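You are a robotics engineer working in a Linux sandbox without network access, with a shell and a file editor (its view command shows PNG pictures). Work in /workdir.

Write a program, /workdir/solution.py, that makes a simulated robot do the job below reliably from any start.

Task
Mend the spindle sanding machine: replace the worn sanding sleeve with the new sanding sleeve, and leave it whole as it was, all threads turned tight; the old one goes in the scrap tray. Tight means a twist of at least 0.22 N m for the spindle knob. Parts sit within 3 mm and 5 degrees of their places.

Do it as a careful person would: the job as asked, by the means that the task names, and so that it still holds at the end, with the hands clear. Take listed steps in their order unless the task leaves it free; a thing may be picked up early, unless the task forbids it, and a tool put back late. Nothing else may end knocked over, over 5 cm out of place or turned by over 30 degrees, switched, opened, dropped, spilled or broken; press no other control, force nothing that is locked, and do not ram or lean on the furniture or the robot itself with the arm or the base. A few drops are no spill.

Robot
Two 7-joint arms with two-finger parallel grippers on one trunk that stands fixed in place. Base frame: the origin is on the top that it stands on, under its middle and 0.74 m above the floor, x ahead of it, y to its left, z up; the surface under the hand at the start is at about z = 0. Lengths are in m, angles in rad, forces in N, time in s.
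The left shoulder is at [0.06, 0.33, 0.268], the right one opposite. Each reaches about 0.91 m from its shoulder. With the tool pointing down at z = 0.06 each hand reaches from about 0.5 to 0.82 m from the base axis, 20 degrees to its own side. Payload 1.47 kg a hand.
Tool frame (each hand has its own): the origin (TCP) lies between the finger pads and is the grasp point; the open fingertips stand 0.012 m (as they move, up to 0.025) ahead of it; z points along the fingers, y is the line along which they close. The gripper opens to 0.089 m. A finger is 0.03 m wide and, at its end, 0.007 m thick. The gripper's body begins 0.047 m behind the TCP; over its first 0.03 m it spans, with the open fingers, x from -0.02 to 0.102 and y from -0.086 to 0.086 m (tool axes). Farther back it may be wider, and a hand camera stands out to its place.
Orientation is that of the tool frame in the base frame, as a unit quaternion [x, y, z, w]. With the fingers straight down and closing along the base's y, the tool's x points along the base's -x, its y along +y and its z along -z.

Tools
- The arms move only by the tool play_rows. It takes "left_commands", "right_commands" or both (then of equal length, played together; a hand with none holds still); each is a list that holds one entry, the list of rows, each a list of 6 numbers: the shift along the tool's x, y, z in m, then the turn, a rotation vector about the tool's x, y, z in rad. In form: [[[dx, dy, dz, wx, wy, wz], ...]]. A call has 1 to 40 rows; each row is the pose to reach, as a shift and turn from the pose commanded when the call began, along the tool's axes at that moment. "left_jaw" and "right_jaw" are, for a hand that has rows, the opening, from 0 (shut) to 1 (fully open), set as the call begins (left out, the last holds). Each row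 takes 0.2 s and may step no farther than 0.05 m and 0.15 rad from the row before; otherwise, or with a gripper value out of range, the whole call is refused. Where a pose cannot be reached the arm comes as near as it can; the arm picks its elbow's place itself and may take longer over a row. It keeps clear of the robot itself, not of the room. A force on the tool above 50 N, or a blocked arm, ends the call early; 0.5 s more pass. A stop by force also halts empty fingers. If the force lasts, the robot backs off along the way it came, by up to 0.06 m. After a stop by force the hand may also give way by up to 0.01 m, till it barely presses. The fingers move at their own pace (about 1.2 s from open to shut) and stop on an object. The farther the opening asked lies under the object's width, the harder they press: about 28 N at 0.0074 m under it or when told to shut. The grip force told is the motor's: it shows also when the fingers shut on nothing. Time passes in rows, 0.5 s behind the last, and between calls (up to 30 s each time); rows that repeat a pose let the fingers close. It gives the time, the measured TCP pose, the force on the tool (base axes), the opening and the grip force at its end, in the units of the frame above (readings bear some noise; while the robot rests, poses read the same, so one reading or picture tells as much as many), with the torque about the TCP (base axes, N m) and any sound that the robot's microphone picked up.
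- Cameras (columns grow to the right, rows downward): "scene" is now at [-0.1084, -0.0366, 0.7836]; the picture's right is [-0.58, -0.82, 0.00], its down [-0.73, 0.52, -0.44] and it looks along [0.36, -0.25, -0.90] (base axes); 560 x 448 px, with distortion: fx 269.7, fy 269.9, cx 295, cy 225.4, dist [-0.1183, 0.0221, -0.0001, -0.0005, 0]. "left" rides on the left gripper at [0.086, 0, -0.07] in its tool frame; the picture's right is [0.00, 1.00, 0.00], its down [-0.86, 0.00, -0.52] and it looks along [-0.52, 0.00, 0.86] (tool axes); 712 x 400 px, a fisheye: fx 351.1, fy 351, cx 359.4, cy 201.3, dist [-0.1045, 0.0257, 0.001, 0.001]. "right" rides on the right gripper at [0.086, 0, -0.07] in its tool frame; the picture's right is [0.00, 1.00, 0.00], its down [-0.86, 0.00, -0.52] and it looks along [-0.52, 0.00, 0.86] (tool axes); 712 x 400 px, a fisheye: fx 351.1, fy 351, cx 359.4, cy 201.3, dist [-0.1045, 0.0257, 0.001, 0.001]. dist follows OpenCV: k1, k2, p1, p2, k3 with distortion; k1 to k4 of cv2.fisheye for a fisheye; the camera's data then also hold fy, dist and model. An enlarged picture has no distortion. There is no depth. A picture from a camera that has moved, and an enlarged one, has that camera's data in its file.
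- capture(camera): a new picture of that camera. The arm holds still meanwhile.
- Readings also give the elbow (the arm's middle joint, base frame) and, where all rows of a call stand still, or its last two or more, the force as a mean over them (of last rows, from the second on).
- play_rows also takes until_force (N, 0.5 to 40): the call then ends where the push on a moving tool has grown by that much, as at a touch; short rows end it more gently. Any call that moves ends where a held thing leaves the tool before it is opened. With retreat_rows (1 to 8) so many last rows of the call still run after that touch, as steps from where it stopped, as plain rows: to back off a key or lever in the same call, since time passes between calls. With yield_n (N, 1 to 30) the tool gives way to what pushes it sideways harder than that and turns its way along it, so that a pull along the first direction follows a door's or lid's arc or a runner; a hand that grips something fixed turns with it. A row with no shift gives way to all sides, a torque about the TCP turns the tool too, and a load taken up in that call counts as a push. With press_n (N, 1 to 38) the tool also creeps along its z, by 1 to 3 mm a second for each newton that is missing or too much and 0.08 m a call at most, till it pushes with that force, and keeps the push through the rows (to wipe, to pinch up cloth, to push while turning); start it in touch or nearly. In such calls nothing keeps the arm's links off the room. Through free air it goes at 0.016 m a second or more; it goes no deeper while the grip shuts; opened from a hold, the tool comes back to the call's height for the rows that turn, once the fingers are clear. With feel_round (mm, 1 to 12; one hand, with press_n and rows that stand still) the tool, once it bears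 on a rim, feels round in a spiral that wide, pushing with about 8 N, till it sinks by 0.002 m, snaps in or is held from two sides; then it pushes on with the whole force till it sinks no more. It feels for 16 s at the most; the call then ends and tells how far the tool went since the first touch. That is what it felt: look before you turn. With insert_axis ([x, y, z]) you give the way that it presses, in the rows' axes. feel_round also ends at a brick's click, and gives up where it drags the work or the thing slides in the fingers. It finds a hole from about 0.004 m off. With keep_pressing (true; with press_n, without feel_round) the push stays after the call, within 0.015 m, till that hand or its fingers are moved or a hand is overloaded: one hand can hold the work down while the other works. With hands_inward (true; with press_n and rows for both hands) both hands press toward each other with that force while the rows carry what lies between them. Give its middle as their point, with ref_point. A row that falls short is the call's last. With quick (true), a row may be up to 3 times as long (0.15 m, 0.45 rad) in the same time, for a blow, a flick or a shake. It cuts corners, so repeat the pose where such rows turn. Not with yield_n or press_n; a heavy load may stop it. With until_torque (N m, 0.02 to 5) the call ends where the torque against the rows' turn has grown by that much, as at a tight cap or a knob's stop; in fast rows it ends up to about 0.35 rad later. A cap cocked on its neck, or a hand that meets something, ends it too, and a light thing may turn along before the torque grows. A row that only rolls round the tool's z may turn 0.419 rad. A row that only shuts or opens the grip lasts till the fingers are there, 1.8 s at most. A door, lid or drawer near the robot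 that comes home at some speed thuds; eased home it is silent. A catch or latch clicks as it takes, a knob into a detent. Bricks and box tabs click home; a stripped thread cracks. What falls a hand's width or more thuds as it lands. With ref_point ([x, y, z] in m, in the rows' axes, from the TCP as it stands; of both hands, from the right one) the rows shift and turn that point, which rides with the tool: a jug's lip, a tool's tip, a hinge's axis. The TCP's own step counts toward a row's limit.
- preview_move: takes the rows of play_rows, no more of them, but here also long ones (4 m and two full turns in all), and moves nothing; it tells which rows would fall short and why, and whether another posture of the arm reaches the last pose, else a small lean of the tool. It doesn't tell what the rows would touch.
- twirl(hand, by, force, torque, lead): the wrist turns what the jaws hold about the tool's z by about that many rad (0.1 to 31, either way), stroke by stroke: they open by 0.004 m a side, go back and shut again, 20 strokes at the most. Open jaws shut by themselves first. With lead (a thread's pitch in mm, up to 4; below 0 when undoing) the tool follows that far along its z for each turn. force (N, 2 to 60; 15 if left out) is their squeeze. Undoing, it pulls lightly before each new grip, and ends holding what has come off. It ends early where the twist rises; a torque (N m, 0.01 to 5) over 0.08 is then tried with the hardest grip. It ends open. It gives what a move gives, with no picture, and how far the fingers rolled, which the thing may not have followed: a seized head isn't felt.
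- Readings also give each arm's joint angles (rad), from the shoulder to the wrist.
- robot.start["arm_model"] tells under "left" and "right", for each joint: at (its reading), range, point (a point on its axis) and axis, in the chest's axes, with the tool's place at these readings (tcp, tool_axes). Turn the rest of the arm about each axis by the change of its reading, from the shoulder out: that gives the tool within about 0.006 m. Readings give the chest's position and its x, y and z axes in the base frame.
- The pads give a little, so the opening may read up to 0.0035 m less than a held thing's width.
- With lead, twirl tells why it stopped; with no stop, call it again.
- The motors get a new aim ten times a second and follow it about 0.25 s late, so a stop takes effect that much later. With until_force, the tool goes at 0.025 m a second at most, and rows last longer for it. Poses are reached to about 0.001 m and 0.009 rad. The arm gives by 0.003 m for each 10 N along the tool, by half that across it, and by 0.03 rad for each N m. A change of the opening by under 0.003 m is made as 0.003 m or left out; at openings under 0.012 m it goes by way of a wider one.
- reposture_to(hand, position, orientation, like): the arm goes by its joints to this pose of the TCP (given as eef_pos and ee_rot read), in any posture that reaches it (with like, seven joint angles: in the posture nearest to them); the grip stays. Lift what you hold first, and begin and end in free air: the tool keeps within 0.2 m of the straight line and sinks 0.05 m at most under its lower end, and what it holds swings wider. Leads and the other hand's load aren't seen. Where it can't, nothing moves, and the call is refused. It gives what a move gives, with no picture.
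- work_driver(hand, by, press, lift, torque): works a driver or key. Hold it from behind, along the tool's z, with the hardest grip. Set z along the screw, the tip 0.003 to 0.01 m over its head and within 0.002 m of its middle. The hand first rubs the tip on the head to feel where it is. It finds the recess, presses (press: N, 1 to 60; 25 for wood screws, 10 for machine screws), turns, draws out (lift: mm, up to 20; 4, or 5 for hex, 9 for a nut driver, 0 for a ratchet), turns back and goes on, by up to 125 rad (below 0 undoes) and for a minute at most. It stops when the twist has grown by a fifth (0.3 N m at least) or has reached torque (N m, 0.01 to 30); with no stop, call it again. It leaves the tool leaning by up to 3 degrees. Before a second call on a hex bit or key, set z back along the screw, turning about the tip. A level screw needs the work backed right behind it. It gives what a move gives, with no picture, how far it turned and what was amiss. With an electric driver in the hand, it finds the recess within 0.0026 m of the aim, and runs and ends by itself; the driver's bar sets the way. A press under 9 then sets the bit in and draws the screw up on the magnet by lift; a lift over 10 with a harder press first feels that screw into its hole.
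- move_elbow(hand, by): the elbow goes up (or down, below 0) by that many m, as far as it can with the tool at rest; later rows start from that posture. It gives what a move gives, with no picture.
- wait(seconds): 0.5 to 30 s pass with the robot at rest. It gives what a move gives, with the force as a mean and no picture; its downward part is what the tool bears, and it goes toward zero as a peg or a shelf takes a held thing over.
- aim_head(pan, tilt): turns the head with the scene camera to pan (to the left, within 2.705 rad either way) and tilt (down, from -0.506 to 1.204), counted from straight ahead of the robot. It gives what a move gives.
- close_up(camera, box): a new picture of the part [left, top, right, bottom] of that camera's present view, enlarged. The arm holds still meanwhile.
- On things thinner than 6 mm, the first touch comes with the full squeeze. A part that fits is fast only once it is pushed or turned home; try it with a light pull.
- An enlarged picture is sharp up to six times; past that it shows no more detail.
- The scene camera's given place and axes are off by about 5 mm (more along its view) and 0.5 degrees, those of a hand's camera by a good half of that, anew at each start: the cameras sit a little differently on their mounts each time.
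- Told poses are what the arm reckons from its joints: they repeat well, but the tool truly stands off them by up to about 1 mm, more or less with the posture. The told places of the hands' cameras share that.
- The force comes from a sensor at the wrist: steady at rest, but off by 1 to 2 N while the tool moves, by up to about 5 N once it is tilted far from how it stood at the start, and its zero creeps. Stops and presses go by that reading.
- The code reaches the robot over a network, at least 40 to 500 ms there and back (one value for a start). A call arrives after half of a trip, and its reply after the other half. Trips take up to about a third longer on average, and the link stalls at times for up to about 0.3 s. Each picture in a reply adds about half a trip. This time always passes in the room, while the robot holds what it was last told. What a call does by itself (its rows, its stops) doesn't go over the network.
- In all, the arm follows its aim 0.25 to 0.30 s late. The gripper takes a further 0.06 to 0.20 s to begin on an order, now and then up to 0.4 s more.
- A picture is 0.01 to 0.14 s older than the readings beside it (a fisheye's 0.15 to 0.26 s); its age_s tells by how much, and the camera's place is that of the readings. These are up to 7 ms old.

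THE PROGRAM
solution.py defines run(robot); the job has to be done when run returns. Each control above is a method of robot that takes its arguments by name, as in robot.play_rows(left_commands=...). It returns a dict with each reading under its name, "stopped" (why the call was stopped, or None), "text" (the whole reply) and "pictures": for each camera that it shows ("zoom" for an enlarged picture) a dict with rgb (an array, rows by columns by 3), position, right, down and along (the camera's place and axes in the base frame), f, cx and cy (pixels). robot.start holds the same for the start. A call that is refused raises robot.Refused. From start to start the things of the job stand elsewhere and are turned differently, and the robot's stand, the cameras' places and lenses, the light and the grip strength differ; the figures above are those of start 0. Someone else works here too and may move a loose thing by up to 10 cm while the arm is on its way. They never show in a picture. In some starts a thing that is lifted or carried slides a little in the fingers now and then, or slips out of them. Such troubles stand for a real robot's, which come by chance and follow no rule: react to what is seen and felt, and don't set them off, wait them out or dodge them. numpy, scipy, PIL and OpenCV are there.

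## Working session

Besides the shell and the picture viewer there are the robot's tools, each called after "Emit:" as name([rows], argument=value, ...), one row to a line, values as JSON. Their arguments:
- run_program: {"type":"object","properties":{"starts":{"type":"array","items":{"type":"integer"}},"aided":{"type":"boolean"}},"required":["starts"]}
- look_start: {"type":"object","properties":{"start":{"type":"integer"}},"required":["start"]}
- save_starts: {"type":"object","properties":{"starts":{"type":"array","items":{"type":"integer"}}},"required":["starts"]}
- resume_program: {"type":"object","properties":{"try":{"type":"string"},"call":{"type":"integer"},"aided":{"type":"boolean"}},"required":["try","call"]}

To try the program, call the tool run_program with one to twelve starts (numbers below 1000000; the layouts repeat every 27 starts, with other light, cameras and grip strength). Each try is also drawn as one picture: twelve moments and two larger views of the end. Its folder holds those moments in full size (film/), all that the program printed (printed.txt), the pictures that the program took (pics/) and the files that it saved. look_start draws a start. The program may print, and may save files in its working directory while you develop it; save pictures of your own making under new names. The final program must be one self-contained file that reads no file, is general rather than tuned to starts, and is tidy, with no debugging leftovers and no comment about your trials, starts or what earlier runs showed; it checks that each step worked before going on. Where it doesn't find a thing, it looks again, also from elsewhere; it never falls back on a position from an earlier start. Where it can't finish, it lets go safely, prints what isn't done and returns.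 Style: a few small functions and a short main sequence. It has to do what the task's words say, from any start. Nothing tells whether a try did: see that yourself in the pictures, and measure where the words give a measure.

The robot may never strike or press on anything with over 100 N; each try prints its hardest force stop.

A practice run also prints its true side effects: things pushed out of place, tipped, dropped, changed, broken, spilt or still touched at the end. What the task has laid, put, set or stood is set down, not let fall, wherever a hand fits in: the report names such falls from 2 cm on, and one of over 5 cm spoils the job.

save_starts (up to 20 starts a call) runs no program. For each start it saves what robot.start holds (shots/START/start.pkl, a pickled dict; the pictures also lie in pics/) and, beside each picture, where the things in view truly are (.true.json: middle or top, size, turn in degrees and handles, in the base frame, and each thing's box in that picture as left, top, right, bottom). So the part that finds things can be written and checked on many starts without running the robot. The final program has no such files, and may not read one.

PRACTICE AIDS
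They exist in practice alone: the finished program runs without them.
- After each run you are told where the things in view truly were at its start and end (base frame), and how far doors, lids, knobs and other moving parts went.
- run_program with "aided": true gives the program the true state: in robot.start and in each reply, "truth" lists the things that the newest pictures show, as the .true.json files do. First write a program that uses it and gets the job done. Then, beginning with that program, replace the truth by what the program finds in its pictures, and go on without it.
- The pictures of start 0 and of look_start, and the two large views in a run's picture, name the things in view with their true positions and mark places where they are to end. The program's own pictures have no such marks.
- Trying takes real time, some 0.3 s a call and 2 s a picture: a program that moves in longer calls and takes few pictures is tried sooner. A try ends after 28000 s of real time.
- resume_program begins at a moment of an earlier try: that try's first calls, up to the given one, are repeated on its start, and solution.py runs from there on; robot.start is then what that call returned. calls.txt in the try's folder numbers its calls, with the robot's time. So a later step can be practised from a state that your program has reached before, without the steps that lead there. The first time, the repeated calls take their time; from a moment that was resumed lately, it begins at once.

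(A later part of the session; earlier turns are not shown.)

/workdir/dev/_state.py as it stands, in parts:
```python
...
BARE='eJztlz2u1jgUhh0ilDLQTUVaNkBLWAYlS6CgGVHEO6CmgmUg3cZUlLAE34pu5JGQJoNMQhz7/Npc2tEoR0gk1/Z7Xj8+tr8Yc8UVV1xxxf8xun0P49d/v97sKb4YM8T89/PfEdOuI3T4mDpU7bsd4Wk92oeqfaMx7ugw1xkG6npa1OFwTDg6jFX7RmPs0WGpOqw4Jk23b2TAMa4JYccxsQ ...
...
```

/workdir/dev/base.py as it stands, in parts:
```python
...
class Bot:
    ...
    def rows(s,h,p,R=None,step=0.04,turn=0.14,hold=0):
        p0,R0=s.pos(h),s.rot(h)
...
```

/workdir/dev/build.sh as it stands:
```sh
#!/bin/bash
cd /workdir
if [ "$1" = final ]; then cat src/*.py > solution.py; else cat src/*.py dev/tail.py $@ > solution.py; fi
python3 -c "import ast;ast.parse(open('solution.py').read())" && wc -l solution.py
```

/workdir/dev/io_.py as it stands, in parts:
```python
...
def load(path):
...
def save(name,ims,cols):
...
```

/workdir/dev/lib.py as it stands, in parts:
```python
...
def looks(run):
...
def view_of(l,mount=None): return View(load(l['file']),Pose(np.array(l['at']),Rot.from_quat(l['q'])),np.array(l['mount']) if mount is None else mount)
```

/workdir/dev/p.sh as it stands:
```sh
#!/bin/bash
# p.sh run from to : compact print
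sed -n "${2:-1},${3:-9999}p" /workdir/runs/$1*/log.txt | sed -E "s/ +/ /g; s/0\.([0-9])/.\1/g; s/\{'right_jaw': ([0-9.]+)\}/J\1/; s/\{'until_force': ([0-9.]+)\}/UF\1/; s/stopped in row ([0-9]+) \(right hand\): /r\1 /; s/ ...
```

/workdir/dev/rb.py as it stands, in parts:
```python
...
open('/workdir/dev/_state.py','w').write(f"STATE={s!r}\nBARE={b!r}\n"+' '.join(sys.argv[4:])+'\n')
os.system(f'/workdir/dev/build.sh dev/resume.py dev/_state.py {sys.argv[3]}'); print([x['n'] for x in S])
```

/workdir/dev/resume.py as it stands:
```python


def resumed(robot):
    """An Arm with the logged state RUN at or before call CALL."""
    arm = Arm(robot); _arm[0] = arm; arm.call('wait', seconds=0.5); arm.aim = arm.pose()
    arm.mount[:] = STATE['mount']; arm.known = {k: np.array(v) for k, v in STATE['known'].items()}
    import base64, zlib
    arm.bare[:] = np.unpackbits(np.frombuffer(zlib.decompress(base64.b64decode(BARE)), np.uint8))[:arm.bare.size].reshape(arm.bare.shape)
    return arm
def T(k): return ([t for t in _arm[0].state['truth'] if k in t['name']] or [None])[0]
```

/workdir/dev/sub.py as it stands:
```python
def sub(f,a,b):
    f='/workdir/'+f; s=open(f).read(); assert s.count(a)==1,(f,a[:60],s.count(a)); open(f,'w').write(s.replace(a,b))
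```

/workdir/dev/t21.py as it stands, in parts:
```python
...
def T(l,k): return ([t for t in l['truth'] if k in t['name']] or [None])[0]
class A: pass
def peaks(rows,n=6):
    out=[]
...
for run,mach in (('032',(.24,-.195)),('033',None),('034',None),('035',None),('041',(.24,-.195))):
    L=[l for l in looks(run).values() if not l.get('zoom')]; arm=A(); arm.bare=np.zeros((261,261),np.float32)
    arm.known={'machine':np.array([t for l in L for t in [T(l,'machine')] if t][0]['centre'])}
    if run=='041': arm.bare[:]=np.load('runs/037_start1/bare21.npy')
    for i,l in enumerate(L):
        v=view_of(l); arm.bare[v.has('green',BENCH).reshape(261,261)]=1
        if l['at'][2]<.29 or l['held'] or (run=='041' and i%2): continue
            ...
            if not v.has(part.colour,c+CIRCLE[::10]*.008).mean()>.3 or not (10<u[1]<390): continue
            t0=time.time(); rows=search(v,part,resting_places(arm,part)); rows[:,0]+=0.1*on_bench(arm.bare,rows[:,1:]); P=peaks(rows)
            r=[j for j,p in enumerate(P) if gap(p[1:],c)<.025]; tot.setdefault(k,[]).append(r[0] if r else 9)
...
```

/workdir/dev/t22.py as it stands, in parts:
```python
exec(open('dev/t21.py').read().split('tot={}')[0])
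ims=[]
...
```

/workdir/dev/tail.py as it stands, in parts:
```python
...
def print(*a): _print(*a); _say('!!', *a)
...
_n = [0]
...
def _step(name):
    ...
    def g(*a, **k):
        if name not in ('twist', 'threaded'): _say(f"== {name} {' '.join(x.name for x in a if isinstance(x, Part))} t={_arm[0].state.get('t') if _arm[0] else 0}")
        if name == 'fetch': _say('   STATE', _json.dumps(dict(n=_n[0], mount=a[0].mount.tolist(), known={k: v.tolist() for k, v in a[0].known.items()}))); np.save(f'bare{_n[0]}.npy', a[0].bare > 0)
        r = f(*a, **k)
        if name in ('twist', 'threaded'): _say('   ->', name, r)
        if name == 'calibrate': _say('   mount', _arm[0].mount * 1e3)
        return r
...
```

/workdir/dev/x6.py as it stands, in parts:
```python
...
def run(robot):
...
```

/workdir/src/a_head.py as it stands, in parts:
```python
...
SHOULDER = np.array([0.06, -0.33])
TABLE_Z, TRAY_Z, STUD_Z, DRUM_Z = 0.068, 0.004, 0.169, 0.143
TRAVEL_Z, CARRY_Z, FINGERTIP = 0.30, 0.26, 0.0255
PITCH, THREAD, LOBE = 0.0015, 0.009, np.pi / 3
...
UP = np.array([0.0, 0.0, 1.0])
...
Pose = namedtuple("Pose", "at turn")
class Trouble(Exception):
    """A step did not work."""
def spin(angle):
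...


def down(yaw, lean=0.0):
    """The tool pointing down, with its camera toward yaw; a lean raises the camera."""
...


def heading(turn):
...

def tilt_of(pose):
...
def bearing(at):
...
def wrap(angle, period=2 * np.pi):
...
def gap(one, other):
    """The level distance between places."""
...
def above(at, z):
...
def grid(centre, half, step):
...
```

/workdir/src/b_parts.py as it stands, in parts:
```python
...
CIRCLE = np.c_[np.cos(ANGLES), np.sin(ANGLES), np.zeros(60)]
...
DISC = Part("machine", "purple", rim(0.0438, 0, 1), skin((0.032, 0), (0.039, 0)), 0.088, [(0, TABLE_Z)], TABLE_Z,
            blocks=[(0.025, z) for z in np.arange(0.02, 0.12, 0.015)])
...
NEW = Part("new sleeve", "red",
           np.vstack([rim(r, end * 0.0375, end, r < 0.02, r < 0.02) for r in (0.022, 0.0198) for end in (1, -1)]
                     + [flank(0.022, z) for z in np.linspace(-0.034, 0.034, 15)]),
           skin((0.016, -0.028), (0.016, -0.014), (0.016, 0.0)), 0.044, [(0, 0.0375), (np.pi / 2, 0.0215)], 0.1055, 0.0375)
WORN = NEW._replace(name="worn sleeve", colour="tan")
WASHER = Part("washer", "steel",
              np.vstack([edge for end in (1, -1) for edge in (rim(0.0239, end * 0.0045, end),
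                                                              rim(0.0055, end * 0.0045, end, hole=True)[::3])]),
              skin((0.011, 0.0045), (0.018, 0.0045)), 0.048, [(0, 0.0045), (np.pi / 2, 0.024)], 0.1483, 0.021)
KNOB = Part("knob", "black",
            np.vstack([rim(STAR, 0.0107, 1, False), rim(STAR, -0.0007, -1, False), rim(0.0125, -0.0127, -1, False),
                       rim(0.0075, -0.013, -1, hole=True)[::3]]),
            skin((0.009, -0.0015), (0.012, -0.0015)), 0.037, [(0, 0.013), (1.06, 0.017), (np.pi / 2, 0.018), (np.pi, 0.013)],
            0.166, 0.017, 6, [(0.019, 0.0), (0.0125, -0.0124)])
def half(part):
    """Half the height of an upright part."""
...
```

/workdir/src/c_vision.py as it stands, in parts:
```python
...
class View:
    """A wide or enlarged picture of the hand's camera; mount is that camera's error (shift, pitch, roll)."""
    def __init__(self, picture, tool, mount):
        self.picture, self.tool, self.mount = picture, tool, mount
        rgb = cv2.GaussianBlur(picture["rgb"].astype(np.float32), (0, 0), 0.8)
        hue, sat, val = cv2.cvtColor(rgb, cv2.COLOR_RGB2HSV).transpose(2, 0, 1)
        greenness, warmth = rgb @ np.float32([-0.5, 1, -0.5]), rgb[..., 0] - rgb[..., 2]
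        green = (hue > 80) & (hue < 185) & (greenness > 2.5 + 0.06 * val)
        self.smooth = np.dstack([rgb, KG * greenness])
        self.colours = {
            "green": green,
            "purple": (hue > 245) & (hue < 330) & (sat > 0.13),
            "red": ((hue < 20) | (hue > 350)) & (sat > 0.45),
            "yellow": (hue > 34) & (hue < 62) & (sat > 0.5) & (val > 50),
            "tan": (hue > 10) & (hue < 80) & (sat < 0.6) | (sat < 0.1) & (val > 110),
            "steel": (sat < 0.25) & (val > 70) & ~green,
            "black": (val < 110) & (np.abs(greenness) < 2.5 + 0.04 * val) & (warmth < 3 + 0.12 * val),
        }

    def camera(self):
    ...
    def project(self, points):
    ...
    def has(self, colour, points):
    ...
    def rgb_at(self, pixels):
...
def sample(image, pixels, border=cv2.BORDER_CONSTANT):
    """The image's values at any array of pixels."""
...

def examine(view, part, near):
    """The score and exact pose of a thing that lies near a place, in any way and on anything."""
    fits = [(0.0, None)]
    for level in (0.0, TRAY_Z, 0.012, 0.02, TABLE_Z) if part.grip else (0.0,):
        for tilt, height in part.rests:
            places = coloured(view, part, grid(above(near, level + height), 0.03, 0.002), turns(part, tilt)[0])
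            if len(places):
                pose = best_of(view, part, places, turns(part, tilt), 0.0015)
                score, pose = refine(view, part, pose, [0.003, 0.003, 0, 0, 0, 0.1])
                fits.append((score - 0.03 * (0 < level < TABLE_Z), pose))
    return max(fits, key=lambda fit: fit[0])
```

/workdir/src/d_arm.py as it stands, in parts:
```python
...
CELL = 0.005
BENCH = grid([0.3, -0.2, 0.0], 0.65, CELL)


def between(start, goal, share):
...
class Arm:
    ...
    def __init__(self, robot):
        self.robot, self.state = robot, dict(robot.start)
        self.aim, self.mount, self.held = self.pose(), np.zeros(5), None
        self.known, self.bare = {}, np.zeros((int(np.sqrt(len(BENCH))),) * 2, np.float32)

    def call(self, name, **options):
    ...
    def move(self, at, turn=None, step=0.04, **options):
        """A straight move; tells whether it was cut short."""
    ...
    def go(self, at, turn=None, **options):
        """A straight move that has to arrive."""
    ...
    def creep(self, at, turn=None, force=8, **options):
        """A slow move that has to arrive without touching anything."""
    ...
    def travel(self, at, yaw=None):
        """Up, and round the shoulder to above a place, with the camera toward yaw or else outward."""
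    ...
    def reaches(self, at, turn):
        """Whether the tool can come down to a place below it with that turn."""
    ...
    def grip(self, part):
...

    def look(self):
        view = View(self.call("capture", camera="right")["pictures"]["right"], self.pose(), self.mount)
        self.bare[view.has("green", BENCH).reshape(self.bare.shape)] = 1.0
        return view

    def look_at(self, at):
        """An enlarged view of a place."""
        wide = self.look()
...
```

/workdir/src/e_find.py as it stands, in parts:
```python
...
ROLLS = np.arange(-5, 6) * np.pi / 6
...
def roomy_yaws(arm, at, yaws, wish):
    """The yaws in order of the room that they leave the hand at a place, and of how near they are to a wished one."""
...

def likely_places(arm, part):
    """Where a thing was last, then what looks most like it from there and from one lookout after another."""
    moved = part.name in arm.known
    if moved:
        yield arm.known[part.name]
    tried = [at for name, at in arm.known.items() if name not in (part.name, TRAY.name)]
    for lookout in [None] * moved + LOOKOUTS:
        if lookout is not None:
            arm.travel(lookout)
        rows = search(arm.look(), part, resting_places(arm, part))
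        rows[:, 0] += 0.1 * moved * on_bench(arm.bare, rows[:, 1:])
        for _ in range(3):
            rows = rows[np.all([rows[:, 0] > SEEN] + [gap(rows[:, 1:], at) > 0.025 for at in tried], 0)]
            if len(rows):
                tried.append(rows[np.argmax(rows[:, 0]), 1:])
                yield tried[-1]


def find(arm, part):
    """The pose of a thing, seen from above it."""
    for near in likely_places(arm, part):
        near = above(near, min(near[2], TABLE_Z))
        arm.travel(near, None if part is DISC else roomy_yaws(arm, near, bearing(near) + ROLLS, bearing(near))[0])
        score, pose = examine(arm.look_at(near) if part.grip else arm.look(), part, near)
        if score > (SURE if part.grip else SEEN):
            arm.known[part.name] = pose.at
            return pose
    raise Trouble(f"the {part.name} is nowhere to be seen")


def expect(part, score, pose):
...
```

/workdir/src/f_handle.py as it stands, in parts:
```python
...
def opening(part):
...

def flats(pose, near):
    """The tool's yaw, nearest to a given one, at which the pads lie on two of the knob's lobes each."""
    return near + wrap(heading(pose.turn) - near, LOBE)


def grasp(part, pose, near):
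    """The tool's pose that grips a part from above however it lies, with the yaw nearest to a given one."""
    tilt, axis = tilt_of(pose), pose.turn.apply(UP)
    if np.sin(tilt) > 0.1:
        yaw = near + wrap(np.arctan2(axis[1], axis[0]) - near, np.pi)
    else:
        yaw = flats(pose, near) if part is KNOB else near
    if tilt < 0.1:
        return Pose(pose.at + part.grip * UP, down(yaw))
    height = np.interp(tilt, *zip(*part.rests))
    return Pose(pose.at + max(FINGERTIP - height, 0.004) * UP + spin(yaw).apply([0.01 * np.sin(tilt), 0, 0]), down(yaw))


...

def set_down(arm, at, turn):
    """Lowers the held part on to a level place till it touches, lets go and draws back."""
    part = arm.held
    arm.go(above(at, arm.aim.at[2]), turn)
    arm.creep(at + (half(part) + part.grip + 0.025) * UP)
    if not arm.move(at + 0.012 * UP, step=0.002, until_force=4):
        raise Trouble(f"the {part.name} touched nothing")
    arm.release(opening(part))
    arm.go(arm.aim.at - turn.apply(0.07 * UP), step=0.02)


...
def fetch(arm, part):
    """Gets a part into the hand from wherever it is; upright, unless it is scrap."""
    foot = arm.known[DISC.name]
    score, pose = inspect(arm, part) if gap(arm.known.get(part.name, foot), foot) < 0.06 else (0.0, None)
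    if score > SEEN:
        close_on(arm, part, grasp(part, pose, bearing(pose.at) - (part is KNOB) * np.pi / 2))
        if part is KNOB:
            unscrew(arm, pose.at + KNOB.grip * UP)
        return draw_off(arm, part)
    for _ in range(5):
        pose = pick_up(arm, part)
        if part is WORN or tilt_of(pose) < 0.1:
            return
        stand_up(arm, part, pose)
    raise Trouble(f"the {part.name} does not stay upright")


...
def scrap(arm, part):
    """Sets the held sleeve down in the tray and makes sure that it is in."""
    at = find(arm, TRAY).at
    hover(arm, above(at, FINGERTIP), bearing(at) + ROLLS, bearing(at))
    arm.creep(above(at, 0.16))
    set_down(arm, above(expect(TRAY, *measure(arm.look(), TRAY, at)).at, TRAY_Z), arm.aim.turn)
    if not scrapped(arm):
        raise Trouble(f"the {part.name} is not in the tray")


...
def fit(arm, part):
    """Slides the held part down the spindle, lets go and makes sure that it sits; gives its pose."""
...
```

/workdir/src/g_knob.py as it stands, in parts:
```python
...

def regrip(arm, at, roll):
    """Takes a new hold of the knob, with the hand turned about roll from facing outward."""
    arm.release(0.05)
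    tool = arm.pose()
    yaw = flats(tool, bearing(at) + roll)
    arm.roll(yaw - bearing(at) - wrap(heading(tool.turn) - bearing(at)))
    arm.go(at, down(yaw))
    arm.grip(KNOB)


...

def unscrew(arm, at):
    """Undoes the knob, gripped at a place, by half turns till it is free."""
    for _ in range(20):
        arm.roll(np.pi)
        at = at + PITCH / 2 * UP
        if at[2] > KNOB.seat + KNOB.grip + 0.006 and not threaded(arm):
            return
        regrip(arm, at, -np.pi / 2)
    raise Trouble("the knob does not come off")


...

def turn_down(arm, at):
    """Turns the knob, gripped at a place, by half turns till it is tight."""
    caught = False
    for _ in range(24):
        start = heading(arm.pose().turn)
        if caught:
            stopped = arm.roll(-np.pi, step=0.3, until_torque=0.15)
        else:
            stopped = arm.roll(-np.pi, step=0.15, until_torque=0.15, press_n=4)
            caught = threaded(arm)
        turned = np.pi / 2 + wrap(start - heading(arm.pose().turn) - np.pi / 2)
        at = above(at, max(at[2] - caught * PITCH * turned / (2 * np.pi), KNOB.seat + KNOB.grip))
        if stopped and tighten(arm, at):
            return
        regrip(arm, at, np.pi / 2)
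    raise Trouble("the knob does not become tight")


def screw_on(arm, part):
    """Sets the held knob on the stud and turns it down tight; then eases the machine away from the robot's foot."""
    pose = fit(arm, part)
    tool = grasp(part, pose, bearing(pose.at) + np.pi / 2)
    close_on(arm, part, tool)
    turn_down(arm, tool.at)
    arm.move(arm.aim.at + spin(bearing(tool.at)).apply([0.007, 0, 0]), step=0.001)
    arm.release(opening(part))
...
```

View /workdir/dev/v.png

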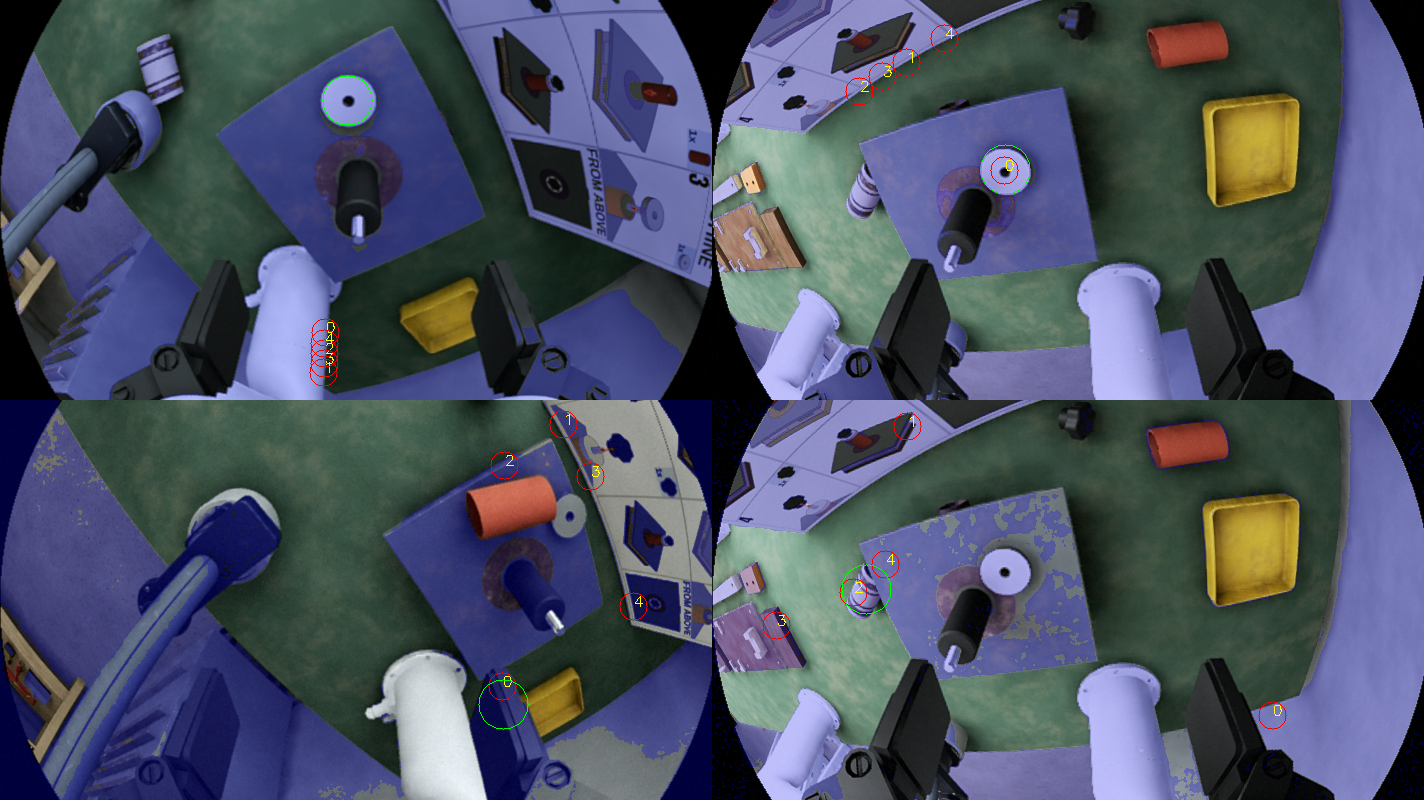

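```bash
cd /workdir; python3 - <<'EOF'
import sys; sys.path.insert(0,'/workdir/dev')
from sub import sub
sub('src/b_parts.py','[(0, 0.0045), (np.pi / 2, 0.024)]','[(0, 0.0045)]')
sub('src/d_arm.py','''BENCH = grid([0.3, -0.2, 0.0], 0.65, CELL)
''','''BENCH = grid([0.3, -0.2, 0.0], 0.65, CELL)
VOXELS = BENCH.reshape(int(np.sqrt(len(BENCH))), -1, 3) + np.reshape([0, 0.06, 0.11, 0.16, 0.21], (-1, 1, 1, 1)) * UP
''')
sub('src/d_arm.py','''        self.known, self.bare = {}, np.zeros((int(np.sqrt(len(BENCH))),) * 2, np.float32)
''','''        self.known, self.approaches = {}, []
        self.solid, self.skyline = np.ones(VOXELS.shape[:-1], bool), None
''')
sub('src/d_arm.py','''    def look(self):
        view = View(self.call("capture", camera="right")["pictures"]["right"], self.pose(), self.mount)
        self.bare[view.has("green", BENCH).reshape(self.bare.shape)] = 1.0
        return view
''','''    def look(self):
        """A new view; the space through which it shows the green bench is noted as free."""
        view = View(self.call("capture", camera="right")["pictures"]["right"], self.pose(), self.mount)
        self.solid &= ~view.has("green", VOXELS)
        self.skyline = np.float32(np.maximum(0.02 * self.solid[0], 0.07 * np.cumprod(self.solid[1:], 0).sum(0)))
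        return view
''')
s=open('src/e_find.py').read()
a=s.index('ROLLS = '); b=s.index('def likely_places')
s=s[:a]+'''ROUND = np.arange(24) * np.pi / 12
# Points of the fingertips, and of the gripper's body and the wrist, in the tool's frame.
FINGERS = grid([0, 0, 0.02], 0.05, 0.01) * [0.34, 0.9, 1]
BODY = np.vstack([grid([0.05, 0, -0.047], 0.1, 0.02) * [0.8, 1, 1], grid([0, 0, 0], 0.08, 0.02)[:, ::-1] * [1, 1, 1.4] - 0.2 * UP])
AROUND = np.vstack([CIRCLE[::3] * radius for radius in (0.01, 0.03, 0.045, 0.06)])


def on_bench(chart, points):
    """What a chart of the bench says under the points."""
    return sample(chart, (points - BENCH[0])[..., 1::-1] / CELL, cv2.BORDER_REPLICATE)


def blocked(arm, points):
    """The share of the points that lie in space not seen free, or in a thing of the job."""
    things = np.any([gap(points, at) < 0.035 for at in arm.known.values()], 0)
    return np.mean(np.maximum(on_bench(arm.skyline, points), 0.08 * things) > np.maximum(points[:, 2], 0.005))


def crowding(arm, at, turn):
    """How little room the hand has at a pose."""
    return 5 * blocked(arm, at + turn.apply(FINGERS)) + blocked(arm, at + turn.apply(BODY))


def hover(arm, at, yaws, dislike):
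    """Turns the hand above a place to the roomiest yaw with which it can come down there and has not yet tried to."""
    def cost(yaw):
        tries = sum(gap(at, place) < 0.02 and abs(wrap(yaw - tried)) < 0.2 for place, tried in arm.approaches)
        return crowding(arm, at, down(yaw)) + dislike(yaw) + 0.5 * tries + 0.01 * abs(wrap(yaw - bearing(at)))

    for yaw in sorted(yaws, key=cost):
        if arm.reaches(at, down(yaw)):
            arm.approaches.append((at, yaw))
            arm.travel(at, yaw)
            return yaw
    raise Trouble("the hand cannot get at that place")


def free_place(arm, lean):
    """Goes above a bare spot of the bench near by, with room for the leaning hand; gives it with the tool's turn."""
    def cost(place):
        return (crowding(arm, place.at + 0.03 * UP, place.turn) + 3 * blocked(arm, place.at + 1.5 * AROUND)
                + 0.1 * gap(place.at, arm.aim.at))

    spots = [spot for spot in grid(BENCH.mean(0), 0.39, 0.03) if abs(gap(spot, SHOULDER) - 0.38) < 0.14]
    places = [Pose(spot, down(bearing(spot) + roll, lean)) for spot in spots for roll in (-2.0, -1.6, -1.2, 1.2, 1.6, 2.0)]
    for _ in range(6):
        spot, turn = min(places, key=cost)
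        arm.travel(spot, heading(turn))
        if np.mean(arm.look().has("green", spot + AROUND)) > 0.9 and arm.reaches(spot + FINGERTIP * UP, turn):
            return spot, turn
        places = [place for place in places if gap(place.at, spot) > 0.05]
    raise Trouble("no bare spot is left on the bench")


def resting_places(arm, part):
    """Where a thing may rest within reach: on or near the bare bench, or on the machine's table."""
    places = BENCH[np.abs(gap(BENCH, SHOULDER) - 0.41) < 0.31]
    if part is DISC:
        return places
    table = (gap(places, arm.known[DISC.name]) < 0.16) & (on_bench(arm.skyline, places) > 0.05)
    near_bare = on_bench(cv2.blur(np.float32(~arm.solid[0]), (31, 31)), places) > 0.2
    return np.vstack([places[near_bare], places[table] + TABLE_Z * UP])


'''+s[b:]
open('src/e_find.py','w').write(s)
sub('src/e_find.py','''        rows[:, 0] += 0.1 * moved * on_bench(arm.bare, rows[:, 1:])
''','''        if moved:
            rows[:, 0] += 0.1 * (on_bench(arm.skyline, rows[:, 1:]) < 0.01) - 0.3 * gap(rows[:, 1:], arm.known[part.name])
''')
sub('src/e_find.py','''        arm.travel(near, None if part is DISC else roomy_yaws(arm, near, bearing(near) + ROLLS, bearing(near))[0])
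''','''        yaws = bearing(near) + (np.array([0.0, -0.8, 0.8, -1.6, 1.6, -2.4, 2.4]) if part.grip else np.zeros(1))
        arm.travel(near, min(yaws, key=lambda yaw: round(blocked(arm, near + down(yaw).apply(BODY)), 1)))
''')
s=open('src/f_handle.py').read()
a=s.index('def grasp('); b=s.index('def set_down')
s=s[:a]+'''def facing(part, pose):
    """A yaw of the tool at which the pads lie flat on a part, and the angle after which that repeats."""
    axis = pose.turn.apply(UP)
    if np.hypot(*axis[:2]) > 0.1:
        return np.arctan2(axis[1], axis[0]), np.pi
    return heading(pose.turn), LOBE if part is KNOB else ROUND[1]


def grasp(part, pose, yaw):
    """The tool's pose that grips a part from above, however it lies."""
    tilt = tilt_of(pose)
    height = np.interp(tilt, *zip(*part.rests))
    offset = [0.01 * np.sin(tilt), 0, part.grip if tilt < 0.1 else max(FINGERTIP - height, 0.004)]
    return Pose(pose.at + spin(yaw).apply(offset), down(yaw))


def close_on(arm, part, tool):
    """Comes down on a part and grips it."""
    arm.go(above(tool.at, arm.aim.at[2]), tool.turn, right_jaw=opening(part) / 0.089)
    arm.creep(*tool)
    arm.grip(part)


def pick_up(arm, part):
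    """Finds a loose part and grips it; gives the pose in which it lay."""
    pose = find(arm, part)
    best, period = facing(part, pose)
    yaws = [yaw for yaw in best + ROUND if abs(wrap(yaw - best, period)) < 0.53]
    yaw = hover(arm, above(pose.at, grasp(part, pose, best).at[2]), yaws,
                lambda yaw: 0.5 * abs(wrap(yaw - best, period)) + 0.05 * (period > 2 and np.cos(yaw - best) < 0))
    arm.creep(grasp(part, pose, yaw).at + 0.065 * UP, right_jaw=opening(part) / 0.089)
    pose = expect(part, *examine(arm.look_at(pose.at), part, pose.at))
    arm.known[part.name], (best, period) = pose.at, facing(part, pose)
    if abs(wrap(yaw - best, period)) > 0.6:
        raise Trouble(f"the {part.name} lies otherwise than it seemed")
    close_on(arm, part, grasp(part, pose, yaw))
    arm.held = part
    return pose


'''+s[b:]
open('src/f_handle.py','w').write(s)
sub('src/f_handle.py','''        close_on(arm, part, grasp(part, pose, bearing(pose.at) - (part is KNOB) * np.pi / 2))
        if part is KNOB:
            unscrew(arm, pose.at + KNOB.grip * UP)
''','''        if part is KNOB:
            unscrew(arm, pose)
        else:
            close_on(arm, part, grasp(part, pose, bearing(pose.at)))
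''')
sub('src/f_handle.py','''def flats(pose, near):
    """The tool's yaw, nearest to a given one, at which the pads lie on two of the knob's lobes each."""
    return near + wrap(heading(pose.turn) - near, LOBE)


''','')
sub('src/f_handle.py','hover(arm, above(at, FINGERTIP), bearing(at) + ROLLS, bearing(at))','hover(arm, above(at, 0.05), ROUND, lambda yaw: 0.0)')
sub('src/g_knob.py','''def regrip(''','''def flats(pose, roll):
    """The yaw, about roll from facing outward, at which the pads lie on two of the knob's lobes each."""
    near = bearing(pose.at) + roll
    return near + wrap(heading(pose.turn) - near, LOBE)


def regrip(''')
sub('src/g_knob.py','yaw = flats(tool, bearing(at) + roll)','yaw = flats(tool, roll)')
sub('src/g_knob.py','''def unscrew(arm, at):
    """Undoes the knob, gripped at a place, by half turns till it is free."""
    for''','''def unscrew(arm, pose):
    """Undoes the knob by half turns till it is free."""
    at, turn = grasp(KNOB, pose, flats(pose, -np.pi / 2))
    close_on(arm, KNOB, Pose(at, turn))
    for''')
sub('src/g_knob.py','''def turn_down(arm, at):
    """Turns the knob, gripped at a place, by half turns till it is tight."""
    caught = False''','''def turn_down(arm, pose):
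    """Turns the knob down by half turns till it is tight."""
    (at, turn), caught = grasp(KNOB, pose, flats(pose, np.pi / 2)), False
    close_on(arm, KNOB, Pose(at, turn))''')
sub('src/g_knob.py','''    pose = fit(arm, part)
    tool = grasp(part, pose, bearing(pose.at) + np.pi / 2)
    close_on(arm, part, tool)
    turn_down(arm, tool.at)
    arm.move(arm.aim.at + spin(bearing(tool.at))''','''    turn_down(arm, fit(arm, part))
    arm.move(arm.aim.at + spin(bearing(arm.aim.at))''')
sub('dev/tail.py',"np.save(f'bare{_n[0]}.npy', a[0].bare > 0)","np.save(f'bare{_n[0]}.npy', a[0].solid)")
sub('dev/resume.py',"arm.bare[:] = np.unpackbits(np.frombuffer(zlib.decompress(base64.b64decode(BARE)), np.uint8))[:arm.bare.size].reshape(arm.bare.shape)","arm.solid[:] = np.unpackbits(np.frombuffer(zlib.decompress(base64.b64decode(BARE)), np.uint8))[:arm.solid.size].reshape(arm.solid.shape); arm.look()")
EOF
cat >> dev/lib.py <<'EOF'
class A:
    def __init__(s): s.solid=np.ones(VOXELS.shape[:-1],bool); s.known={}
    def see(s,v):
        s.solid&=~v.has('green',VOXELS); s.skyline=np.float32(np.maximum(0.02*s.solid[0],0.07*np.cumprod(s.solid[1:],0).sum(0)))
def T(l,k): return ([t for t in l['truth'] if k in t['name']] or [None])[0]
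EOF
cat > dev/t23.py <<'EOF'
exec(open('dev/lib.py').read())
arm=A(); ims=[]
for l in looks('037').values():
    if l['n']>157: break
    if l.get('zoom'): continue
    t0=time.time(); arm.see(view_of(l)); dt=time.time()-t0
    if l['n']<=21: np.save('runs/037_start1/bare21.npy',arm.solid); first=arm.skyline.copy()
    for k in (108,129,157):
        if l['n']<=k: np.save(f'runs/037_start1/bare{k}.npy',arm.solid)
print(dt)
for s in (first,arm.skyline): ims.append(cv2.resize(cv2.applyColorMap((np.sqrt(s[::-1,::-1]/.28)*255).astype(np.uint8),cv2.COLORMAP_JET)[...,::-1],None,fx=2,fy=2,interpolation=0))
for l in looks('041').values():
    if l.get('zoom') and l['n'] in (50,55,101,106):
        v=view_of(l); c=np.array(T(l,'knob')['centre']); u=v.project(c); r=int(.03*v.picture['f']/np.linalg.norm(c-v.camera()[0]))
        ims.append(cv2.resize(cv2.getRectSubPix(v.picture['rgb'],(2*r,2*r),tuple(u.tolist())),(261,261)))
        s,p=examine(v,KNOB,c); print(l['n'],s,p.at,tilt_of(p))
        if l['n']>100:
            for rad in (.005,.006,.007,.008):
                px=v.rgb_at(v.project(p.at+p.turn.apply(CIRCLE*rad-.013*UP)))[:,:3]; print(rad,np.median(px,0),np.mean(px[:,0]-px[:,2]>10))
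save('dev/v.png',ims[:2]+[np.vstack([np.hstack(ims[2:4]),np.hstack(ims[4:6])])],3)
EOF
python3 dev/t23.py
```

```text
0.04356884956359863
50 0.5334753997908549 [0.2523 0.1783 0.038 ] 1.5707963267948963
55 0.6743648918385888 [0.2472 0.1762 0.018 ] 1.5707963267948963
101 0.572352376456062 [ 0.3608 -0.1295  0.013 ] 3.141592653589793
0.005 [92.6947 83.8895 39.8321] 0.9333333333333333
0.006 [248.4018 233.1729 130.2659] 1.0
0.007 [180.0583 171.2463 111.7849] 1.0
0.008 [74.4937 80.0887 79.8712] 0.0
106 0.6302732497672824 [ 0.3619 -0.1302  0.013 ] 3.141592653589793
0.005 [54.2909 42.7729 14.3344] 1.0
0.006 [138.0816 112.9751  47.6895] 1.0
0.007 [103.3917  88.8221  49.1618] 1.0
0.008 [37.4656 39.8948 41.8342] 0.0
```

View /workdir/dev/v.png

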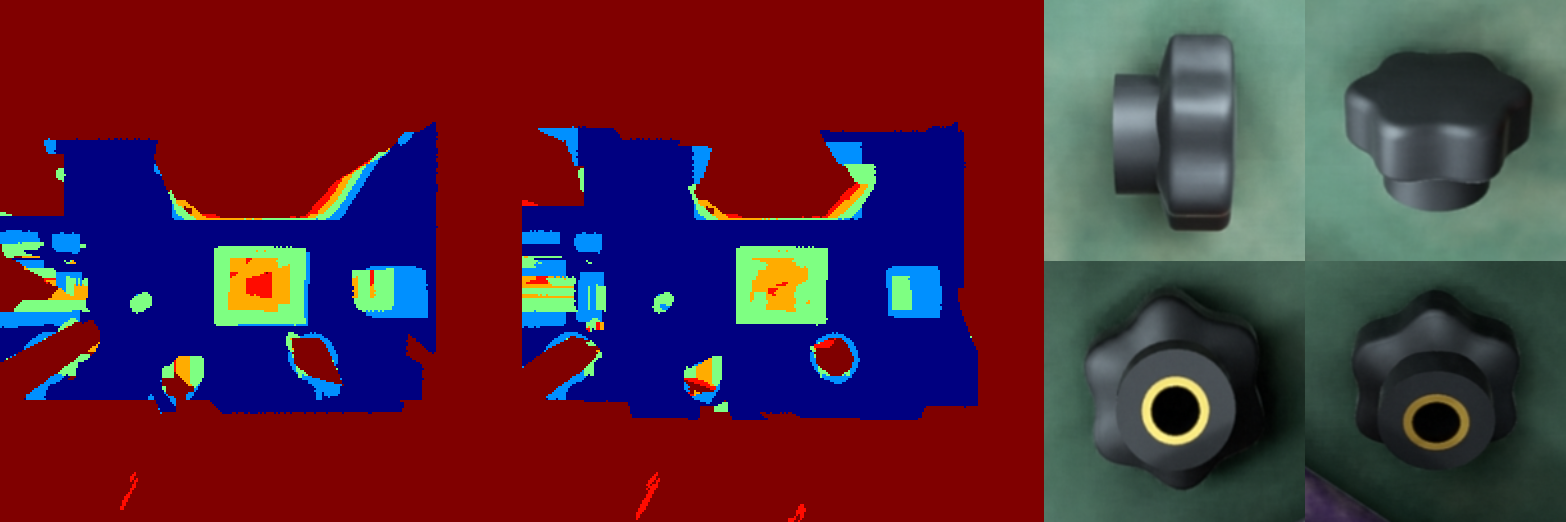

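```bash
cd /workdir; python3 - <<'EOF'
import sys; sys.path.insert(0,'/workdir/dev')
from sub import sub
sub('src/c_vision.py','''            "black": (val < 110)''','''            "brass": warmth > 5 + 0.2 * val,
            "black": (val < 140)''')
sub('src/c_vision.py','''def examine(''','''def brass(view, pose):
    """From -1 to 1, how much of the knob's threaded insert shows where it should; 0 if that is turned away."""
    sight = view.camera()[0] - pose.at
    ring = view.has("brass", pose.at + pose.turn.apply(0.006 * CIRCLE - half(KNOB) * UP))
    return (2 * np.mean(ring) - 1) * (pose.turn.apply(UP) @ sight < -0.4 * np.linalg.norm(sight))


def examine(''')
sub('src/c_vision.py','''fits.append((score - 0.03 * (0 < level < TABLE_Z), pose))''','''fits.append((score - 0.03 * (0 < level < TABLE_Z) + 0.15 * (part is KNOB and brass(view, pose)), pose))''')
sub('dev/t21.py',"class A: pass\n","")
sub('dev/t21.py',"; arm.bare=np.zeros((261,261),np.float32)","")
sub('dev/t21.py',"arm.bare[:]=np.load","arm.solid[:]=np.load")
sub('dev/t21.py',"arm.bare[v.has('green',BENCH).reshape(261,261)]=1","arm.see(v)")
sub('dev/t21.py',"0.1*on_bench(arm.bare,rows[:,1:])","0.1*(on_bench(arm.skyline,rows[:,1:])<.01)-.3*gap(rows[:,1:],c+[.08,.05,0])")
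EOF
cat > dev/t24.py <<'EOF'
exec(open('dev/lib.py').read())
# examine on all zoom looks: true part vs others
KEY={'knob':KNOB,'washer':WASHER,'new':NEW,'worn':WORN}
for run in sys.argv[2:]:
    for l in looks(run).values():
        if not l.get('zoom'): continue
        v=view_of(l); near=np.array(l['zoom']); out=[]
        for k in sys.argv[1].split(','):
            t=T(l,k); s,p=examine(v,KEY[k],near)
            if t and gap(np.array(t['centre']),near)<.03: out.append(f"{k} {s:.2f} err {((p.at-t['centre'])*1e3).round().astype(int)} tilt {np.degrees(tilt_of(p)):.0f}/{t['tilt']}")
            elif s>.35: out.append(f"FALSE {k} {s:.2f} {p.at.round(2)}")
        if out: print(run,l['n'],'; '.join(out))
EOF
(timeout 550 python3 dev/t21.py knob,washer,new,worn > /tmp/a.txt &); timeout 500 python3 dev/t24.py knob,washer,new,worn 037 041 | head -32; sleep 20; cat /tmp/a.txt
```

```text
037 21 FALSE knob 0.37 [0.21 0.09 0.02]; new 0.79 err [ 0  0 -1] tilt 0/0
037 108 knob 0.77 err [0 0 0] tilt 0/0
037 129 washer 0.90 err [ 1  0 -1] tilt 0/0
037 155 FALSE knob 0.61 [ 0.22 -0.52  0.08]; worn 0.54 err [-2  2 -5] tilt 0/0
037 161 FALSE knob 0.37 [0.2  0.11 0.08]; new 0.69 err [ 0  0 -1] tilt 0/0
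037 166 new 0.87 err [ 0 -1 -1] tilt 0/0; FALSE worn 0.38 [0.2  0.1  0.04]
037 186 washer 0.90 err [ 0  0 -1] tilt 0/0
037 191 washer 0.89 err [ 1  0 -1] tilt 0/0
037 211 knob 0.79 err [1 0 0] tilt 0/0
037 216 knob 0.80 err [0 0 0] tilt 0/0
037 341 FALSE knob 0.45 [ 0.22 -0.52  0.08]; worn 0.62 err [-2  2 -5] tilt 0/0
041 14 FALSE knob 0.39 [ 0.3  -0.3   0.02]
041 25 FALSE worn 0.39 [-0.13 -0.07  0.02]
041 50 knob 0.53 err [ 4  2 20] tilt 90/90
041 55 knob 0.74 err [-1  0  0] tilt 90/90
041 73 knob 0.70 err [0 0 0] tilt 0/0
041 78 knob 0.67 err [0 0 0] tilt 0/0
041 98 FALSE knob 0.38 [ 0.67 -0.71  0.02]
041 101 knob 0.74 err [-1  0  0] tilt 180/180
041 106 knob 0.78 err [0 0 0] tilt 180/180
041 113 knob 0.71 err [ 0 -1  0] tilt 180/180
041 118 knob 0.78 err [0 0 0] tilt 180/180
041 125 knob 0.68 err [1 0 4] tilt 180/180
041 130 knob 0.77 err [0 0 0] tilt 180/180
041 137 knob 0.58 err [-2 -2  0] tilt 180/180
041 142 knob 0.86 err [ 0 -1  0] tilt 180/180
041 149 knob 0.67 err [0 0 4] tilt 180/180
041 154 knob 0.73 err [ 2 -1  4] tilt 180/180
041 161 knob 0.69 err [-1 -1  0] tilt 180/180
041 166 knob 0.85 err [0 0 0] tilt 180/180
```

```bash
cd /workdir; sleep 100; cat /tmp/a.txt; python3 dev/rb.py 037 96 dev/x6.py "SEED=1; N=6; PART=KNOB"
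```

```text
032 5 knob rank [5] d=0.40 5s 0.35 0.39@[215 280] 0.38@[219 280]
032 13 washer rank [2] d=0.23 1s 0.41 0.48@[298 164] 0.44@[298 192]
032 17 knob rank [] d=0.54 6s  0.51@[388 309] 0.49@[387 298]
032 19 knob rank [2] d=0.79 3s 0.30 0.35@[181 194] 0.33@[128 316]
033 5 new rank [2] d=0.51 0s 0.48 0.61@[ 99 274] 0.49@[ 92 275]
033 11 washer rank [5] d=0.34 1s 0.21 0.47@[499 121] 0.45@[468 108]
033 13 washer rank [] d=0.27 1s  0.42@[493  72] 0.36@[472  55]
033 14 worn rank [3] d=0.29 6s 0.36 0.47@[141 192] 0.45@[173 164]
033 18 washer rank [2] d=0.25 1s 0.42 0.50@[479 226] 0.50@[399  88]
033 19 worn rank [] d=0.49 8s  0.46@[146 227] 0.43@[140 228]
034 5 new rank [2] d=0.42 0s 0.05 0.14@[239 313] 0.07@[243 342]
034 13 knob rank [5] d=0.43 3s 0.29 0.42@[362 101] 0.34@[610  81]
034 13 washer rank [] d=0.29 1s  0.34@[436 306] 0.27@[537 253]
034 13 worn rank [1] d=0.32 4s 0.54 0.55@[374 333] 0.54@[439 297]
034 18 washer rank [] d=0.27 1s  0.50@[425 298] 0.30@[505 266]
035 8 knob rank [] d=0.38 3s  0.50@[633 140] 0.49@[659 145]
035 11 knob rank [1] d=0.48 2s 0.51 0.66@[267 119] 0.51@[350 360]
035 13 knob rank [1] d=0.47 3s 0.60 0.68@[507 100] 0.60@[421 354]
035 14 knob rank [] d=0.40 3s  0.54@[622 179] 0.51@[626 192]
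035 17 new rank [2] d=0.17 0s 0.39 0.52@[209 121] 0.47@[198 142]
035 18 knob rank [1] d=0.47 3s 0.64 0.69@[398  82] 0.64@[428 319]
035 19 new rank [2] d=0.40 0s 0.33 0.47@[173 270] 0.37@[173 281]
{'knob': [5, 9, 2, 0, 0, 0, 0, 0, 0, 0, 0, 0, 0, 0, 0, 0, 0, 0, 5, 0, 0, 0, 0, 0, 0, 9, 0, 1, 1, 9, 0, 1, 0, 0, 0, 0, 0, 0, 0, 0, 0, 0], 'new': [0, 0, 0, 0, 0, 0, 0, 2, 0, 0, 0, 0, 0, 0, 0, 0, 0, 2, 0, 0, 0, 0, 0, 0, 0, 0, 0, 0, 0, 0, 0, 0, 0, 0, 2, 0, 2], 'washer': [0, 0, 0, 2, 0, 0, 0, 0, 0, 0, 5, 9, 0, 0, 2, 0, 0, 0, 0, 9, 0, 0, 9, 0, 0, 0, 0, 0, 0, 0, 0, 0], 'worn': [0, 0, 0, 0, 0, 0, 0, 3, 0, 0, 9, 0, 1, 0, 0, 0, 0, 0, 0, 0, 0, 0]}
993 solution.py
[21, 108, 129, 157, 182, 207]
```

Emit:
resume_program(try="037_start1", call=95, aided=true)

```text
start 1: the program ran to its end; ended at 1293 s after 369 calls; force stops 1, the hardest at 52 N; side effects: none; picture: runs/042_start1/film.png
truly, at the start (base frame, m): new sanding sleeve middle [0.198, 0.099, 0.038], turned 176.0 degrees; drum washer middle [0.24, -0.195, 0.149], turned -90.0 degrees; spindle knob middle [0.24, -0.195, 0.166], turned -90.0 degrees; worn sanding sleeve middle [0.24, -0.195, 0.106], turned -90.0 degrees; sleeve tray top [0.225, -0.525, 0.004], turned -88.0 degrees; sander leaflet middle [0.498, -0.185, 0.133], turned -89.0 degrees; spindle sanding machine middle [0.241, -0.195, 0.085], turned -90.0 degrees
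truly, at the end (base frame, m): new sanding sleeve middle [0.198, 0.099, 0.038], turned 176.0 degrees; drum washer middle [0.24, -0.195, 0.149], turned -90.0 degrees; spindle knob middle [0.224, 0.203, 0.018], turned -154.0 degrees; worn sanding sleeve middle [0.24, -0.195, 0.106], turned -90.0 degrees; sleeve tray top [0.225, -0.525, 0.004], turned -88.0 degrees; sander leaflet middle [0.527, -0.192, 0.133], turned -83.0 degrees; spindle sanding machine middle [0.241, -0.195, 0.085], turned -90.0 degrees; scrap tray middle [0.225, -0.525, 0.015], turned -88.0 degrees
drop knob [ 0.313 -0.005] ([0.224, 0.203, 0.018], 90)
Mishap: the knob is nowhere to be seen.
Mishap: the hand was stopped on its way.
Mishap: the hand did not get through to its place.
Mishap: the hand did not get through to its place.
Mishap: the hand did not get through to its place.
Mishap: the knob is nowhere to be seen.
fetched False 1083
```

```bash
cd /workdir; W=260 dev/p.sh 042 | grep -E '^ \*|STOP|!!' | cut -c1-150 | sed -E 's/ hd=.*//; s/examine knob/ex/; s/search knob/SEARCH/' | head -70 | paste - - | cut -c1-220;  W=400 dev/p.sh 042 | grep STOP | cut -c1-260; cat > dev/t25.py <<'EOF'
exec(open('dev/lib.py').read())
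L=looks(sys.argv[1]); ims=[]
for n in sys.argv[2:]:
    im=load(L[int(n)]['file'])['rgb']; ims.append(cv2.resize(im,None,fx=min(1,400/im.shape[0]),fy=min(1,400/im.shape[0]),interpolation=cv2.INTER_AREA))
save('dev/v.png',ims,2)
EOF
python3 -c "
exec(open('dev/lib.py').read())
print([(n,l['zoom'] and np.round(l['zoom'],2).tolist()) for n,l in looks('042').items() if l['zoom'] and gap(np.array(l['zoom']),np.array([.224,.203]))<.06])"
```

```text
!! drop knob [ .313 -.005] ([.224, .203, .018], 90)	 * ex .00 (.0s)
 * SEARCH n=6902 [.6553 .22 .205 .017 ] (2.6s)	 * ex .38 [.2223 .2024 .018 ] tilt=90
 * ex .35 [ .4068 -.0201 .018 ] tilt=90	 * ex .40 [ .4224 -.1504 .085 ] tilt=61
 * SEARCH n=8386 [ .6583 -.065 -.42 .018 ] (3.0s)	 * ex .18 [-.0907 -.3931 .085 ] tilt=61
 * ex .16 [ .013 -.3937 .086 ] tilt=90	 * ex .41 [ .4123 -.3125 .022 ] tilt=90
 * SEARCH n=8613 [ .4895 .405 -.015 .018 ] (3.3s)	 * ex .00 (.0s)
 * ex .44 [ .4311 -.1938 .029 ] tilt=61	 * ex .12 [ .4683 -.4301 .086 ] tilt=90
 * SEARCH n=5889 [ .5087 .295 -.3 .017 ] (2.3s)	 * ex .25 [ .2992 -.2999 .022 ] tilt=90
 * ex .40 [ .4125 -.3229 .018 ] tilt=90	 * ex .35 [ .0129 -.0168 .086 ] tilt=90
 * SEARCH n=8168 [ .6196 -.035 -.41 .018 ] (3.1s)	 * ex .05 [-.0131 -.3847 .085 ] tilt=61
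 * ex .00 (.0s)	 * ex .00 (.0s)
 * SEARCH n=8475 [ .5982 .405 -.185 .017 ] (3.2s)	 * ex .28 [ .4262 -.0469 .085 ] tilt=61
 * ex .36 [ .4306 -.197 .029 ] tilt=61	 * ex .36 [ .4089 -.0179 .018 ] tilt=90
 * SEARCH n=5919 [.6456 .22 .205 .013 ] (2.3s)	 * ex .33 [ .0034 -.0559 .022 ] tilt=90
 * ex .00 (.0s)	 * ex .00 (.0s)
!! Mishap: the knob is nowhere to be seen.	 #98 play12 t=456.7 p=[ .6136 -.2054 .303 ] yaw=.097 z=[-.029 .057] F=[.4, -.6, .2] T=.02 w=.0748 STOP r3 the force on the tool passed its limit at 52
!! Mishap: the hand was stopped on its way.	 * ex .00 (.0s)
 * SEARCH n=8140 [ .5045 .405 -.015 .018 ] (2.6s)	 * ex .35 [ .4157 -.0221 .018 ] tilt=90
 * ex .45 [.2219 .2018 .018 ] tilt=90	 * ex .00 (.0s)
 * SEARCH n=9013 [ .666 -.065 -.42 .018] (3.5s)	 * ex .03 [-.0953 -.4278 .085 ] tilt=61
 * ex .07 [-.0179 -.3804 .085 ] tilt=61	 * ex .13 [-.006 -.3701 .085 ] tilt=61
 * SEARCH n=8529 [ .4969 .405 -.02 .018 ] (3.1s)	 * ex .00 (.0s)
 * ex .33 [ .4235 -.1942 .038 ] tilt=90	 * ex .36 [ .4439 -.4021 .085 ] tilt=61
 * SEARCH n=6258 [ .4535 .41 -.305 .018 ] (2.5s)	 * ex .00 (.0s)
 * ex .30 [ .3091 -.3099 .086 ] tilt=90	 * ex .41 [ .341 -.1871 .086 ] tilt=90
 * SEARCH n=7973 [.5942 .225 .21 .017 ] (2.8s)	 * ex .40 [ .4404 -.3158 .037 ] tilt=61
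 * ex .00 (.0s)	 * ex .22 [-.1247 -.439 .037 ] tilt=61
 * SEARCH n=8174 [ .5771 .4 -.02 .017 ] (3.2s)	 * ex .35 [ .4111 -.0284 .022 ] tilt=90
 * ex .33 [ .4079 -.0182 .022 ] tilt=90	 * ex .48 [ .42 -.3119 .086 ] tilt=90
 * ex .41 [ .4116 -.319 .017 ] tilt=61	 #183 play28 UF8 t=704.0 p=[ .4027 -.3197 .0485] yaw=-3.116 z=[ 0. -.002] F=[.6, -.5, -.3] T=-.01 w=.0588 STOP r25 force
!! Mishap: the hand did not get through to its place.	 * ex .43 [ .4141 -.3249 .038 ] tilt=90
 * SEARCH n=5161 [ .4618 .12 -.07 .017 ] (1.8s)	 * ex .25 [ .1395 -.0994 .086 ] tilt=90
 * ex .40 [ .3402 -.1851 .085 ] tilt=61	 * ex .40 [ .4185 -.3253 .018 ] tilt=90
 * SEARCH n=8872 [ .6654 -.065 -.42 .018 ] (3.4s)	 * ex .10 [-.0955 -.3884 .086 ] tilt=90
 * ex .07 [-.0184 -.3795 .085 ] tilt=61	 * ex .39 [ .4184 -.3189 .018 ] tilt=90
 #98 play12 t=456.7 p=[ .6136 -.2054 .303 ] yaw=.097 z=[-.029 .057] F=[.4, -.6, .2] T=.02 w=.0748 STOP r3 the force on the tool passed its limit at 52 N (the readings are from after the stop); the commande ['stops so far: 1, the hardest at 52 N']
 #183 play28 UF8 t=704.0 p=[ .4027 -.3197 .0485] yaw=-3.116 z=[ 0. -.002] F=[.6, -.5, -.3] T=-.01 w=.0588 STOP r25 force
 #263 play28 UF8 t=969.8 p=[ .4087 -.3568 .0445] yaw=-3.112 z=[.004 .004] F=[1.4, -.6, -1.0] T=.0 w=.0588 STOP r25 force
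 #282 play24 UF8 t=1028.6 p=[ .4701 -.3459 .1419] yaw=.026 z=[.032 .004] F=[1.7, -.6, -.7] T=-.01 w=.0588 STOP r6 force
[(15, [0.22, 0.2, 0.02]), (110, [0.21, 0.2, 0.01]), (241, [0.22, 0.21, 0.02]), (339, [0.22, 0.21, 0.02])]
```

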